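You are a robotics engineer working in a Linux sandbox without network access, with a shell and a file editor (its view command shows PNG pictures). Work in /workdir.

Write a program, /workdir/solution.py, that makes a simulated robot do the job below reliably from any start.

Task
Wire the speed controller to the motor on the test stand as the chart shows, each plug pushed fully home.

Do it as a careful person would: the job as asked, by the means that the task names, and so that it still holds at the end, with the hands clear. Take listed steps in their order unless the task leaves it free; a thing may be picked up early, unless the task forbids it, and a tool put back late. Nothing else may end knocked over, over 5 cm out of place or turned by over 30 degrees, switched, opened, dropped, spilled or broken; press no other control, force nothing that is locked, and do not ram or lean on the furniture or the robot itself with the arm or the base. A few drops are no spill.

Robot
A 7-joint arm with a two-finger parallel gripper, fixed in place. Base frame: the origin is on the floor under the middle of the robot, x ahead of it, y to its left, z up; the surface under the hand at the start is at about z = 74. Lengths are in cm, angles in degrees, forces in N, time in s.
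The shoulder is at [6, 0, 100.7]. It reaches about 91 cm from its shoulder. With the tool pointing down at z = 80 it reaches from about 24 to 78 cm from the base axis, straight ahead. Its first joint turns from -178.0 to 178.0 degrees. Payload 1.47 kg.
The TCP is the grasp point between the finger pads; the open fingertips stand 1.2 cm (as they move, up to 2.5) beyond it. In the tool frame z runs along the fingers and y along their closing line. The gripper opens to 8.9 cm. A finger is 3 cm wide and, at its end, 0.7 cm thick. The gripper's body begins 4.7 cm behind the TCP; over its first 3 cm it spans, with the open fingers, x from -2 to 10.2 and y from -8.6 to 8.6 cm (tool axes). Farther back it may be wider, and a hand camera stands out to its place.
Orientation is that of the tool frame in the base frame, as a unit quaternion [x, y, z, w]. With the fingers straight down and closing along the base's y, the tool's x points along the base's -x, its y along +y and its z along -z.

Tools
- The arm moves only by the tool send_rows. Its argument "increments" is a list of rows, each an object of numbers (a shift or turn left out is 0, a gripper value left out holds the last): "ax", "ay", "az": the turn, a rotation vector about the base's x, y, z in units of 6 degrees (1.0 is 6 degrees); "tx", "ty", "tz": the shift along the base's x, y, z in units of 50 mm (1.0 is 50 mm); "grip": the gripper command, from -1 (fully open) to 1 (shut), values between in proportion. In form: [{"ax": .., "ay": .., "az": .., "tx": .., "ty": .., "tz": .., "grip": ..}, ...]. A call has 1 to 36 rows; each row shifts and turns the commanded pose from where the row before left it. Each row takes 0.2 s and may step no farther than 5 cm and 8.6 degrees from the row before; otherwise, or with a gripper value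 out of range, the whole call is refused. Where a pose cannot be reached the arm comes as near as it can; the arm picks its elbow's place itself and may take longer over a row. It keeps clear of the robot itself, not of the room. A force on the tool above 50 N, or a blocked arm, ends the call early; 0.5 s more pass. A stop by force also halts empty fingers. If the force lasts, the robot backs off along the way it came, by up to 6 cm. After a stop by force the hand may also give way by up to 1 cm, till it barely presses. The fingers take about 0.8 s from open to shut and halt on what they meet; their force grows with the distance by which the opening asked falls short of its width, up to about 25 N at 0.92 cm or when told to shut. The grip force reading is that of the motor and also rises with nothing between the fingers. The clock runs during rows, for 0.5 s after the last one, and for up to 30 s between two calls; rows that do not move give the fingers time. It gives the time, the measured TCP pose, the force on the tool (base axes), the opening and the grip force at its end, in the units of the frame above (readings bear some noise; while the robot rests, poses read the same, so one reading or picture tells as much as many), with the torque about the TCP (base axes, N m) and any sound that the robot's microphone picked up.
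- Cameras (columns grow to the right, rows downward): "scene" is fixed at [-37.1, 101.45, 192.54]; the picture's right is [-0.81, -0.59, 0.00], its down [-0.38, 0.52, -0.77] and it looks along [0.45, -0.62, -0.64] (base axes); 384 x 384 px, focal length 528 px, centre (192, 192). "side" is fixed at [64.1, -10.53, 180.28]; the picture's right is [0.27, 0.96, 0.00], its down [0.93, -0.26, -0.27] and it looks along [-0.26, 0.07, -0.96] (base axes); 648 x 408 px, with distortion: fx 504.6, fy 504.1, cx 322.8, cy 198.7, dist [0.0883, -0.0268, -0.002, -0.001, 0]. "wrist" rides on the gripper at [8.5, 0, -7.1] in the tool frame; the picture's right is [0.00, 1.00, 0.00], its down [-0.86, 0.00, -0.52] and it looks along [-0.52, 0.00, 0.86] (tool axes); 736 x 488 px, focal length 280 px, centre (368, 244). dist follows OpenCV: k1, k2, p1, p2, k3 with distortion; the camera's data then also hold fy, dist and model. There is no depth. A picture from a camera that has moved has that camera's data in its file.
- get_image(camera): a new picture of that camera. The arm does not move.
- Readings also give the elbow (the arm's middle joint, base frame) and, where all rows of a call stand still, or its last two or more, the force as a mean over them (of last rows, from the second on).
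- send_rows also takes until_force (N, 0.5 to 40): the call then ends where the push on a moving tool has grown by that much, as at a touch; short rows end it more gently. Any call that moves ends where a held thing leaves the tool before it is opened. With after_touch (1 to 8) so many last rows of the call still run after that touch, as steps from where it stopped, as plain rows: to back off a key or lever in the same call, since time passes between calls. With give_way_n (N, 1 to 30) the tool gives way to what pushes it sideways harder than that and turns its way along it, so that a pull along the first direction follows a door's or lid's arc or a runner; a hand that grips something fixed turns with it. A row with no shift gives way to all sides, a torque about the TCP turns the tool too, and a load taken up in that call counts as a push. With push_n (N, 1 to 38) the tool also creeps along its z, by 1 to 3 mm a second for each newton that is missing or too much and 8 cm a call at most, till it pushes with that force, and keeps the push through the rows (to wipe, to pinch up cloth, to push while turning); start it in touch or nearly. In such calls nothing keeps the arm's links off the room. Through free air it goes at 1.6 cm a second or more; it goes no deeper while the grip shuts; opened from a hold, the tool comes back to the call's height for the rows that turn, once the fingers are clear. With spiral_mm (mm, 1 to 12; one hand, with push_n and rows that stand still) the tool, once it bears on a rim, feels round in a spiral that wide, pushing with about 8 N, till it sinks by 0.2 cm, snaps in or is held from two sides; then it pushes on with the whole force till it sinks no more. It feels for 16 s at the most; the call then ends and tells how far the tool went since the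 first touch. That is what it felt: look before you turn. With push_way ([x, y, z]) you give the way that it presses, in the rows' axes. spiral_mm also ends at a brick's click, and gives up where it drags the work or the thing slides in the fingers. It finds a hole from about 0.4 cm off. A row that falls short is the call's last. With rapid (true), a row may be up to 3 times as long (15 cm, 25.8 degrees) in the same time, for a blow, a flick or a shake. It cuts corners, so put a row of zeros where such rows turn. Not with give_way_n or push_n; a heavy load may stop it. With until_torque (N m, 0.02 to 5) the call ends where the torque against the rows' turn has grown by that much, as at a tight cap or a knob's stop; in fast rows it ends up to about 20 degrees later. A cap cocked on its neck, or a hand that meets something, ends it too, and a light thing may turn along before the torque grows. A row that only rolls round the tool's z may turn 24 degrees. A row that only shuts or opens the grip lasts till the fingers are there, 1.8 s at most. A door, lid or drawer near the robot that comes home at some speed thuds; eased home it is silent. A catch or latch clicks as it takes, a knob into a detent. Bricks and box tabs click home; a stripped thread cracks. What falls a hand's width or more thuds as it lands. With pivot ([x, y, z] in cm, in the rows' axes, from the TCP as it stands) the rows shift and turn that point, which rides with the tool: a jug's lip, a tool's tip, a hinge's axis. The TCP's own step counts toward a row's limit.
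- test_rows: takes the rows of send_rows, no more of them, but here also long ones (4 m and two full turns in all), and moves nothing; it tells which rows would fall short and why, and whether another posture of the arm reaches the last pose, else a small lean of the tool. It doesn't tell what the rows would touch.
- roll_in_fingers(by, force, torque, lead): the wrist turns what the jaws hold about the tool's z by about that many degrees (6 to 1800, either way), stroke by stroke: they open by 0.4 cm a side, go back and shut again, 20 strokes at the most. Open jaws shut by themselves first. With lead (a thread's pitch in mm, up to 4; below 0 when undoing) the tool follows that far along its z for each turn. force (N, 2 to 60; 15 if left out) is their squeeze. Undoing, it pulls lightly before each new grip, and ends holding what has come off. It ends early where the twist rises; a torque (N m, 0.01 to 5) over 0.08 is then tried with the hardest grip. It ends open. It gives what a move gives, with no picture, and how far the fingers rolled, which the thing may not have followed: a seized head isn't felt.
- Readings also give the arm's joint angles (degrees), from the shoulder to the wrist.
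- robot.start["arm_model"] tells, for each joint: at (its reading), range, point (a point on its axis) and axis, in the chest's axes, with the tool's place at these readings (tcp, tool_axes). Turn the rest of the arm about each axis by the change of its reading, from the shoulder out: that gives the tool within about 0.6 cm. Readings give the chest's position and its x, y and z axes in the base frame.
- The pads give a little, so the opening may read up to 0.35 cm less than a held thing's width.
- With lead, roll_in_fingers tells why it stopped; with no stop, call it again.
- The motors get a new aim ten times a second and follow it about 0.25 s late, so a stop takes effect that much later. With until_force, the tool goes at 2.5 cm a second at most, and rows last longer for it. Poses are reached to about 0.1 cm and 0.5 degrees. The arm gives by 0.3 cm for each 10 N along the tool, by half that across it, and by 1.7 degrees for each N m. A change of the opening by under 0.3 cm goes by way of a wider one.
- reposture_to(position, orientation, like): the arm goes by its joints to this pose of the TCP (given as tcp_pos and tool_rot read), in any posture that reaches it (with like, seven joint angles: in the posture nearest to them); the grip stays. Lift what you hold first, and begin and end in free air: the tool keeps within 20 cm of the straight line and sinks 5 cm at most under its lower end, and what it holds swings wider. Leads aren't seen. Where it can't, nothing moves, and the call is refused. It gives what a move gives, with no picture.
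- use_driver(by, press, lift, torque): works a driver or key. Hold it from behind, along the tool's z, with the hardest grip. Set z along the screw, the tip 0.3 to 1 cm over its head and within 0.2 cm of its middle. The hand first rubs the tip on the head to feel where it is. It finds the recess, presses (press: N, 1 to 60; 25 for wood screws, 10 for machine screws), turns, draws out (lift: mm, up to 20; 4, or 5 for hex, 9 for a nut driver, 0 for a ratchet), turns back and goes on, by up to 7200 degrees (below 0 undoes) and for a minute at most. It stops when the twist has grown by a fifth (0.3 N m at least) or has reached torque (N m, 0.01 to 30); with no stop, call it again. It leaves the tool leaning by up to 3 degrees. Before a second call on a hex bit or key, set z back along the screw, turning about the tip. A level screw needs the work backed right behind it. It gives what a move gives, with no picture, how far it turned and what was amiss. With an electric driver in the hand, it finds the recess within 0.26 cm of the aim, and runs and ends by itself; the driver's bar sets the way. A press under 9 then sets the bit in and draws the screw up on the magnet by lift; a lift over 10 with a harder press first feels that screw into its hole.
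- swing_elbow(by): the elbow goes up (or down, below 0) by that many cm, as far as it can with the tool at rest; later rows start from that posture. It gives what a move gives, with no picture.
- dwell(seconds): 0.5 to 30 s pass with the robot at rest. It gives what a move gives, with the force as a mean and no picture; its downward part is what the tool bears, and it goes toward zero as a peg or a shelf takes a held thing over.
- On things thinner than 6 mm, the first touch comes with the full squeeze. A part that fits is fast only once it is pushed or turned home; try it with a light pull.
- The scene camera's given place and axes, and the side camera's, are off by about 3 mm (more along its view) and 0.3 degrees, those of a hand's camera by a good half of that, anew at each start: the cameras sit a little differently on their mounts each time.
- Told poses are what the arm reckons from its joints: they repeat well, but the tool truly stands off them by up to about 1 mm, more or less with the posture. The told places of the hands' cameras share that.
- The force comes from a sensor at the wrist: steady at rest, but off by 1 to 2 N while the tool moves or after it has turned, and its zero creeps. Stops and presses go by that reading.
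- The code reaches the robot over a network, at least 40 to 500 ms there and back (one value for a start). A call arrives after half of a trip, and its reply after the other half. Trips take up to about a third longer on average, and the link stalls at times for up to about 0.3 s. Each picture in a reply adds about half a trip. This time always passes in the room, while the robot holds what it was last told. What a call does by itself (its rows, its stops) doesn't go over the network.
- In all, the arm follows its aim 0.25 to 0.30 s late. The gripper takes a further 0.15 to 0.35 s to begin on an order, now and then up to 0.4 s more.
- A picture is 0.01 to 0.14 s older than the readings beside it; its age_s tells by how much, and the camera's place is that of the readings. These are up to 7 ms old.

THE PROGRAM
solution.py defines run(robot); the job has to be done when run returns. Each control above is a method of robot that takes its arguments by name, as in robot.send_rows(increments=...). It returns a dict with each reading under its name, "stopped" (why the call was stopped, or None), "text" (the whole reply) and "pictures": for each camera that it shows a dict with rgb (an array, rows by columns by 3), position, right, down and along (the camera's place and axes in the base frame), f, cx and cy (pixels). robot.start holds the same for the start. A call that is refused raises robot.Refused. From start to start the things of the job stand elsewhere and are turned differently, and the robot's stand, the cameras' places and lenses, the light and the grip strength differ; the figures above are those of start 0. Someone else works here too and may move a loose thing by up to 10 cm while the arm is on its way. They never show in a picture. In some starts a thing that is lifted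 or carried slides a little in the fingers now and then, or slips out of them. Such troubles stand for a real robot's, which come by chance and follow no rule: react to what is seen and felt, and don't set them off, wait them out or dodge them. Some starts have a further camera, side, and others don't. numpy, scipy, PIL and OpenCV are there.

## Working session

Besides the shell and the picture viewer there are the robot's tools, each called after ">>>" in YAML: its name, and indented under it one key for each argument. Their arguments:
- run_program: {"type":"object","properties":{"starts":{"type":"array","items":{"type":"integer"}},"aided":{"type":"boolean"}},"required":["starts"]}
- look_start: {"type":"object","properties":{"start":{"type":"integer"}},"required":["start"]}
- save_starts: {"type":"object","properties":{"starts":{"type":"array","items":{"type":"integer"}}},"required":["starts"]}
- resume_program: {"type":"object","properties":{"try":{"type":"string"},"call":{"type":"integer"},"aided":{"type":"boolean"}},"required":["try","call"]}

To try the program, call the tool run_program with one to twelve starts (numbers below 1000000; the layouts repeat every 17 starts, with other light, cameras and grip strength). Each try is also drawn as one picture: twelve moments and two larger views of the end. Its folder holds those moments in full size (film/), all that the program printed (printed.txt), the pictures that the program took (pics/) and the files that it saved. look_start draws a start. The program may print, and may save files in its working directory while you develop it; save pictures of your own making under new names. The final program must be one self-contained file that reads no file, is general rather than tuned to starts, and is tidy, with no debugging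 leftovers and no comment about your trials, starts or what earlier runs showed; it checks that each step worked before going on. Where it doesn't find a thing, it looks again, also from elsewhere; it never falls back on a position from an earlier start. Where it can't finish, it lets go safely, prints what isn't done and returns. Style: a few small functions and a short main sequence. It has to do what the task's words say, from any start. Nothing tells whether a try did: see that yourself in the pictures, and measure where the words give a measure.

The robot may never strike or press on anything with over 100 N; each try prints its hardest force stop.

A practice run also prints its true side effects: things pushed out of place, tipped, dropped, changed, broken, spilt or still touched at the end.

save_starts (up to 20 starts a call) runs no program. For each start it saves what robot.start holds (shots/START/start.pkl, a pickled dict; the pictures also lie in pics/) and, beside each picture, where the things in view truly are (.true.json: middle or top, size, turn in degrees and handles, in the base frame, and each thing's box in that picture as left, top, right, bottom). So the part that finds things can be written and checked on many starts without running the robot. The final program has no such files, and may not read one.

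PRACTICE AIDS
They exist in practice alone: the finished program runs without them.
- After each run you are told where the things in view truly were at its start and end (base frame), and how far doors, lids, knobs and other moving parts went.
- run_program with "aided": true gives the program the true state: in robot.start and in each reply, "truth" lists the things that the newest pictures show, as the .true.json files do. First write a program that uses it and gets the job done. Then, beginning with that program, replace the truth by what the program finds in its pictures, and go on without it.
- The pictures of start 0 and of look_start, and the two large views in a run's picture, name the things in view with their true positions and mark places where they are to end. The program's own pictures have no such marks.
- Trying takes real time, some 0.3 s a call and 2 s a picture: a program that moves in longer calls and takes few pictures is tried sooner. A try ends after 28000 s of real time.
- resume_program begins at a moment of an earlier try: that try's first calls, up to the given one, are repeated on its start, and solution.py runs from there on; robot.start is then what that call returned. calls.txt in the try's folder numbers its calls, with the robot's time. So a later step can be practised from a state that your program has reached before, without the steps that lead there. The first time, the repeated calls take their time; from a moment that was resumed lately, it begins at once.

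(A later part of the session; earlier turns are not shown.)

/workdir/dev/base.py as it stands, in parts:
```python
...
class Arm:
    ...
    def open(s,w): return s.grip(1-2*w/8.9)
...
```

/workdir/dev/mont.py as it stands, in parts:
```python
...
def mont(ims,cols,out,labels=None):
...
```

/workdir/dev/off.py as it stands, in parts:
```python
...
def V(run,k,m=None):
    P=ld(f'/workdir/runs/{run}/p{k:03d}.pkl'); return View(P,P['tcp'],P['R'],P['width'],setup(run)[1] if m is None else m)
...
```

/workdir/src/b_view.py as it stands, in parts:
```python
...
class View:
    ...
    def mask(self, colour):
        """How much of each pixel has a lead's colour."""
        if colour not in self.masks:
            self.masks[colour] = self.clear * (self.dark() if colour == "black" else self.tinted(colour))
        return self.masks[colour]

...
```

```bash
cd /workdir && head -3 runs/006_start8/log.txt | cut -c1-400; grep -h "in hand" runs/006*/log.txt | awk '{printf "%s/%s/%s/%s  ", $6,$7,$8,$9} NR%8==0{print ""}'; python3 - <<'E'
exec(open('dev/off.py').read())
ims=[]
for k in (5,6):
    v=V('006_start8',k); ims+= [(255*(v.picture['rgb']/255)**.7).astype('u1'), np.dstack([v.mask(c)*255 for c in ('orange','yellow','blue')]).astype('u1')]
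mont(ims,2,'v/m.png')
E
```

```text
[c25 p6 t38] [[46.03 -9.01 -0.11]  [46.07 11.99 -0.12]] 77.04 [-0.08  0.14  0.03 -0.03 -0.06 -0.01] {'black': {'motor': 'sensor', 'controller': 'sensor'}, 'blue': {'motor': 'C', 'controller': 'A'}, 'yellow': {'motor': 'A', 'controller': 'B'}, 'orange': {'motor': 'B', 'controller': 'C'}} [ 85.75 -15.59  80.33] [0.59 0.51 0.63]
[c25 p6 t38] strategy [True, False]
[c25 p6 t38] ===== black 0
1.25/1.14/0.94/1.11  1.14/1.16/0.92/1.11  1.25/1.15/0.96/1.07  1.15/1.17/0.96/1.07  1.25/1.16/0.92/1.07  1.16/1.26/0.74/1.07  1.24/1.19/0.93/1.11  1.19/1.21/0.76/1.11  
1.25/1.12/0.69/1.07  1.12/1.16/0.60/1.11  1.25/1.25/0.61/1.11  1.25/1.27/0.72/1.11  1.24/1.21/0.77/1.11  1.21/1.21/0.87/1.11  1.24/1.06/0.94/1.11  1.06/1.18/0.79/1.11  
1.24/1.19/0.97/1.11  1.19/1.19/0.84/1.07  1.25/1.15/0.83/1.12  1.15/1.16/0.68/1.07  1.24/1.24/0.78/1.52  1.24/1.25/0.83/1.55  1.24/1.20/0.66/1.07  1.20/1.23/0.88/1.12  
1.25/1.27/0.83/1.55  1.27/1.25/0.84/1.55  1.25/1.24/0.84/1.55  1.24/1.26/0.83/1.55  1.25/1.17/0.89/1.13  1.17/1.25/0.91/1.09  1.25/1.24/0.70/1.56  1.24/1.21/0.86/1.56  
1.25/1.28/0.63/1.13  1.28/1.31/0.45/1.13  1.24/1.20/0.77/1.13  1.20/1.29/0.76/1.13  1.24/1.14/0.83/1.13  1.14/1.20/0.69/1.13  1.25/0.95/0.89/1.12  0.95/1.06/0.88/1.12  
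1.24/0.85/0.71/1.12  0.85/0.92/0.81/1.08  1.25/1.09/0.94/1.08  1.09/1.09/0.92/1.12  1.24/1.09/0.92/1.08  1.09/1.15/0.90/1.08  1.25/1.02/0.93/1.12  1.02/1.14/0.91/1.12  
1.24/1.14/0.80/1.12  1.14/1.16/0.90/1.12  1.25/1.18/0.64/1.12  1.18/1.23/0.48/1.12  1.25/1.14/0.76/1.12  1.14/1.17/0.61/1.12  1.25/1.06/0.89/1.12  1.06/1.12/0.60/1.12  
1.25/1.26/0.79/1.12  1.26/1.23/0.70/1.12  1.25/1.18/0.70/1.09  1.18/1.16/0.77/1.12  1.24/1.16/0.54/1.12  1.24/1.19/0.72/1.12  1.25/1.11/0.84/1.12  1.11/1.21/0.84/1.09  
1.25/1.13/0.47/1.12  1.25/1.24/0.86/1.12  1.25/1.15/0.95/1.12  1.15/1.18/0.78/1.09  1.24/1.22/0.67/1.12  1.22/1.26/0.82/1.12  1.25/1.10/0.83/1.09  1.10/1.23/0.79/1.09  
1.25/1.14/0.87/1.09  1.14/1.19/0.73/1.09  1.25/1.15/0.83/1.08  1.15/1.16/0.78/1.12  1.25/1.21/0.66/1.12  1.21/1.25/0.88/1.12  1.24/1.10/0.96/1.08  1.10/1.18/0.92/1.08  
1.24/1.24/0.82/1.55  1.24/1.22/0.86/1.55  1.25/1.13/0.85/1.12  1.13/1.18/0.71/1.12  1.24/1.13/0.78/1.08  1.13/1.15/0.93/1.08  
```

View /workdir/v/m.png

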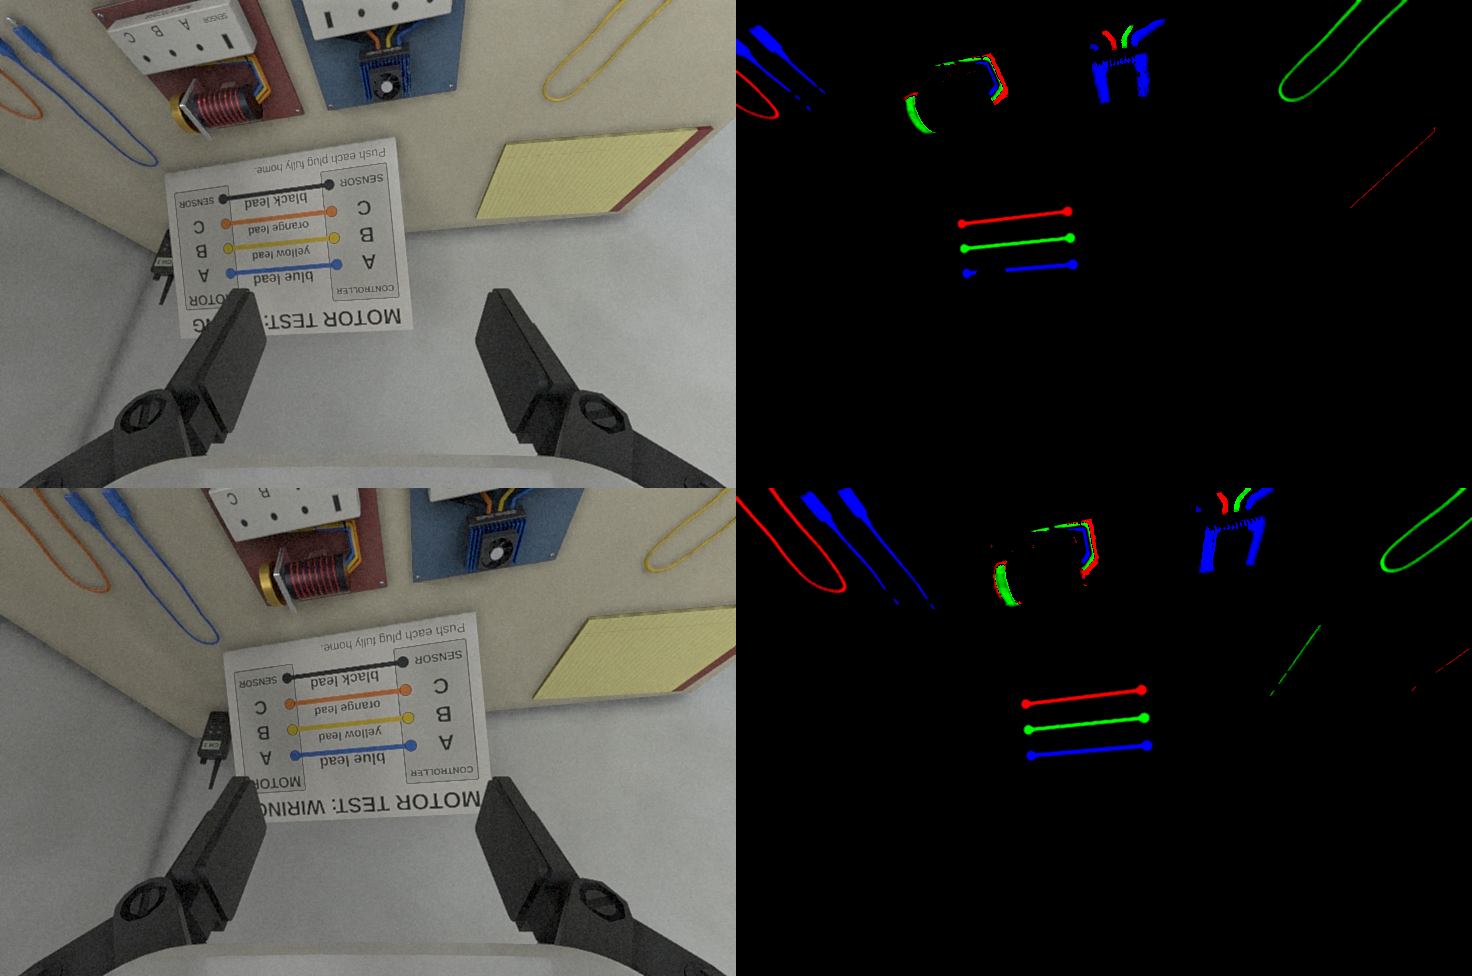

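```bash
cd /workdir && python3 - <<'E'
import re,glob
for r in sorted(glob.glob('runs/006*')):
    mv={}
    for l in open(r+'/moves.txt'):
        m=re.match(r'c\d+ pic (\d+) (.*)',l)
        if m: mv[int(m[1])]=eval(m[2])
    ex=None;ih=[]
    for l in open(r+'/log.txt'):
        m=re.match(r'\[c(\d+) p(\d+) t\d+\] (.*)',l)
        if not m: continue
        p=int(m[2]);s=m[3]
        if s.startswith('examined'): ex=(re.search(r'pitch=(\S+),',s)[1],s.split(') ')[-1],p); ih=[]
        if s.startswith('plan ('): tl=re.search(r'tilt=([\d.-]+)',s)[1]
        if s.startswith('touch'): to=s.split()[-1]
        if s.startswith('in hand'): ih.append(p); w=s.split()[-1]; fl=s.split()[-3]
        if s.startswith('rim'): rim=s[4:]
        if s.startswith('pushed'):
            f=lambda p:[(t[0][2],t[2]) for t in mv.get(p,[])][:2]
            if 'False' in s or abs(float(ex[0]))>4 : print(r[14:],m[1],'pitch',ex[0],ex[1],'tilt',tl,'touch',to,'w',w,'fl',fl,'true',f(ex[2]),f(ih[0]),f(p+1),'rim',rim,s[s.index('['):])
E
```

```text
1 320 pitch 5.27 [-10.01   8.48   0.66] tilt 39.72 touch -0.22] w 1.07 fl 1.19 true [(74.6, 85)] [(74.6, 85)] [(77.7, 0), (77.7, 2)] rim [ 0.07 -0.01 -0.27] False [ 0.12 -0.05 -0.98] True
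12 477 pitch 5.41 [-10.71   6.71   0.74] tilt 39.58 touch -0.38] w 1.55 fl 1.25 true [(74.8, 85)] [(74.8, 86)] [(77.7, 1), (78.1, 22)] rim [ 0.06  0.03 -0.09] False [-0.08 -0.04 -0.73] False
12 516 pitch 16.95 [-12.95   9.72   0.94] tilt 38.04 touch ] w 1.55 fl 1.26 true [(74.9, 76)] [(74.9, 77)] [(77.7, 1), (78.6, 20)] rim [-0.05  0.02 -0.22] False [ 0.23  0.61 -0.4 ] False
14 158 pitch 21.36 [-6.35  0.1   1.01] tilt 33.63 touch -0.67] w 1.56 fl 1.21 true [(75.0, 72)] [(75.0, 72)] [(78.6, 14)] rim [ 0.09  0.02 -0.2 ] False [ 0.68  0.06 -0.29] False
14 205 pitch 17.62 [-9.97 -4.44  0.9 ] tilt 37.37 touch -0.51] w 1.13 fl 1.31 true [(74.8, 77)] [(74.7, 77)] [(77.7, 2)] rim [ 0.03 -0.01 -0.09] False [ 0.62 -0.   -1.  ] True
14 277 pitch 15.22 [-8.79  7.67  0.85] tilt 39.77 touch -0.44] w 1.13 fl 1.20 true [(77.8, 2), (74.7, 76)] [(74.7, 76)] [(77.8, 2), (77.7, 0)] rim [-0.01 -0.02 -0.06] False [ 0.54 -0.04 -1.02] True
15 270 pitch 21.71 [-14.23 -26.69   0.97] tilt 33.28 touch -0.86] w 1.08 fl 0.92 true [(74.8, 71)] [(74.8, 71)] [(78.7, 3)] rim [-0.   -0.04 -0.18] False [-0.21  0.62 -0.19] False
6 199 pitch 8.32 [-16.62 -10.23   0.71] tilt 46.67 touch -0.26] w 1.12 fl 1.17 true [(74.5, 90)] [(74.6, 90)] [(77.8, 4)] rim [ 0.01  0.02 -0.02] False [ 0.27  0.01 -0.93] True
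6 236 pitch 9.92 [-15.69  37.98   0.73] tilt 45.07 touch -0.33] w 1.12 fl 1.12 true [(74.5, 90), (74.5, 90)] [(74.5, 90), (74.6, 90)] [(77.8, 3), (77.8, 5)] rim [-0.01  0.03  0.  ] False [ 0.35 -0.02 -0.86] True
8 208 pitch 10.16 [-10.65  -0.52   0.78] tilt 44.83 touch ] w 1.12 fl 1.24 true [(74.8, 79)] [(74.7, 79)] [(77.8, 4)] rim [-0.02  0.02 -0.18] False [ 0.35 -0.01 -1.09] True
8 329 pitch 6.95 [-15.59   0.02   0.69] tilt 48.04 touch -0.27] w 1.12 fl 1.26 true [(74.8, 85)] [(74.6, 87)] [(77.7, 1), (77.7, 1)] rim [-0.   -0.03 -0.16] False [ 0.24 -0.02 -1.06] True
```

```bash
cd /workdir && for a in "1 15[4-7]" "1 28[4-7]" "8 29[2-5]" "8 36[6-9]"; do set -- $a; grep -E "^c$2 " runs/006_start$1/moves.txt | cut -c1-150; echo; done; grep -h "robot's body" runs/006*/moves.txt | cut -c1-140 | sort | uniq | head -5; grep -c "robot's body" runs/006*/moves.txt; tail -qn1 runs/006*/moves.txt | cut -c1-20;  grep -E "^c(6[0-9]|7[0-9]|8[0-9]) " runs/006_start9/moves.txt | cut -c1-150 | head -3
```

```text
c154 send_rows 1 {} t216.7 [32.43, -12.92, 78.35] F[0.2, -0.1, 0.0] w2.6 q[-63, -15, 43, 166, 30, 24, 136]  
c155 send_rows 13 {'until_force': 3} t219.9 [32.45, -12.98, 76.81] F[-0.1, 0.3, -0.5] w2.6 q[-66, -10, 45, 167, 27, 18, 138]  
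c156 send_rows 2 {} t221.7 [32.45, -12.98, 76.81] F[-0.2, 0.2, -0.6] w1.07 q[-66, -10, 45, 167, 27, 18, 138]  
c157 send_rows 8 {} t223.9 [26.37, -19.82, 78.28] F[24.1, 3.7, 4.8] w1.11 q[-65, -14, 24, 167, 16, 25, 79]  

c284 dwell 0 {'seconds': 0.5} t442.4 [38.97, -14.99, 80.07] F[3.4, -1.0, 3.2] w1.11 q[-141, -40, 101, 169, -49, -60, -133]  
c285 pic 49 [([41.1, -15.7, 77.7], -109.0, 2)]
c286 send_rows 2 {} t444.3 [38.88, -14.96, 80.03] F[-0.4, 0.2, -0.2] w1.91 q[-141, -40, 101, 169, -48, -60, -133]  
c287 send_rows 6 {} t446.6 [37.0, -14.35, 82.82] F[-0.3, -0.1, -0.3] w1.91 q[-132, -68, 87, 169, -60, -79, -111]  

c292 send_rows 1 {} t520.3 [38.98, 12.46, 77.98] F[-0.1, 0.1, 0.7] w2.56 q[22, 3, 8, 150, -44, 36, -50]  
c293 send_rows 13 {'until_force': 3} t523.2 [39.01, 12.41, 76.91] F[-0.1, -0.2, 0.3] w2.56 q[22, 5, 8, 150, -47, 34, -48]  stopped in row 11: the forc
c294 send_rows 2 {} t525.0 [38.96, 12.37, 76.92] F[0.2, -0.2, -0.3] w1.54 q[22, 5, 8, 150, -47, 34, -48]  
c295 send_rows 13 {} t528.0 [29.88, 2.2, 77.19] F[2.3, 0.5, 0.3] w1.54 q[6, -21, -19, 181, -71, 7, -109]  

c366 dwell 0 {'seconds': 0.5} t664.5 [43.93, 9.98, 80.13] F[0.4, -0.1, -0.1] w1.09 q[12, 8, 10, 170, 14, -34, 176]  
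c367 pic 63 [([46.1, 13.7, 77.7], -90.0, 1), ([46.1, 10.3, 77.7], -80.0, 1)]
c368 send_rows 2 {} t666.7 [43.93, 9.98, 80.13] F[-0.1, -0.2, 0.1] w1.89 q[11, 8, 10, 170, 14, -34, 176]  
c369 send_rows 6 {} t668.1 [42.78, 9.81, 81.68] F[0.2, -0.2, 0.3] w1.89 q[12, 1, 11, 172, 16, -30, 176]  

c102 test "would fall short: row 9, 10, 11 (row 9: the arm would meet the robot's body; short by 2.0 cm and 16.0 degrees; another posture of
c103 test "would fall short: row 9 (row 9: the arm would meet the robot's body; short by 1.1 cm and 8.0 degrees; another posture of the arm 
c104 test "would fall short: row 9, 10, 11 (row 9: the arm would meet the robot's body; short by 2.0 cm and 16.0 degrees; another posture of
c105 test "would fall short: row 9 (row 9: the arm would meet the robot's body; short by 1.1 cm and 8.0 degrees; another posture of the arm 
c106 test "would fall short: row 9, 10, 11 (row 9: the arm would meet the robot's body; short by 2.0 cm and 16.0 degrees; another posture of
runs/006_start0/moves.txt:0
runs/006_start1/moves.txt:24
runs/006_start12/moves.txt:0
runs/006_start14/moves.txt:0
runs/006_start15/moves.txt:0
runs/006_start6/moves.txt:0
runs/006_start8/moves.txt:0
runs/006_start9/moves.txt:0
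c358 pic 60 []
c395 pic 71 []
c589 pic 96 []
c502 pic 109 []
c568 pic 89 []
c377 pic 62 []
c435 pic 72 []
c478 pic 76 []
c60 pic 13 [([29.9, 23.2, 74.5], -64.0, 90)]
c61 send_rows 26 {} t110.8 [29.83, 23.25, 101.09] F[0.2, 0.2, 0.5] w8.89 q[119, -57, -51, 133, -40, 90, -93]  
c62 reposture_to 0 {} t112.9 [29.77, 23.33, 101.02] F[0.1, 0.2, 0.2] w8.89 q[53, -28, -7, 136, -3, 72, -130]  
```

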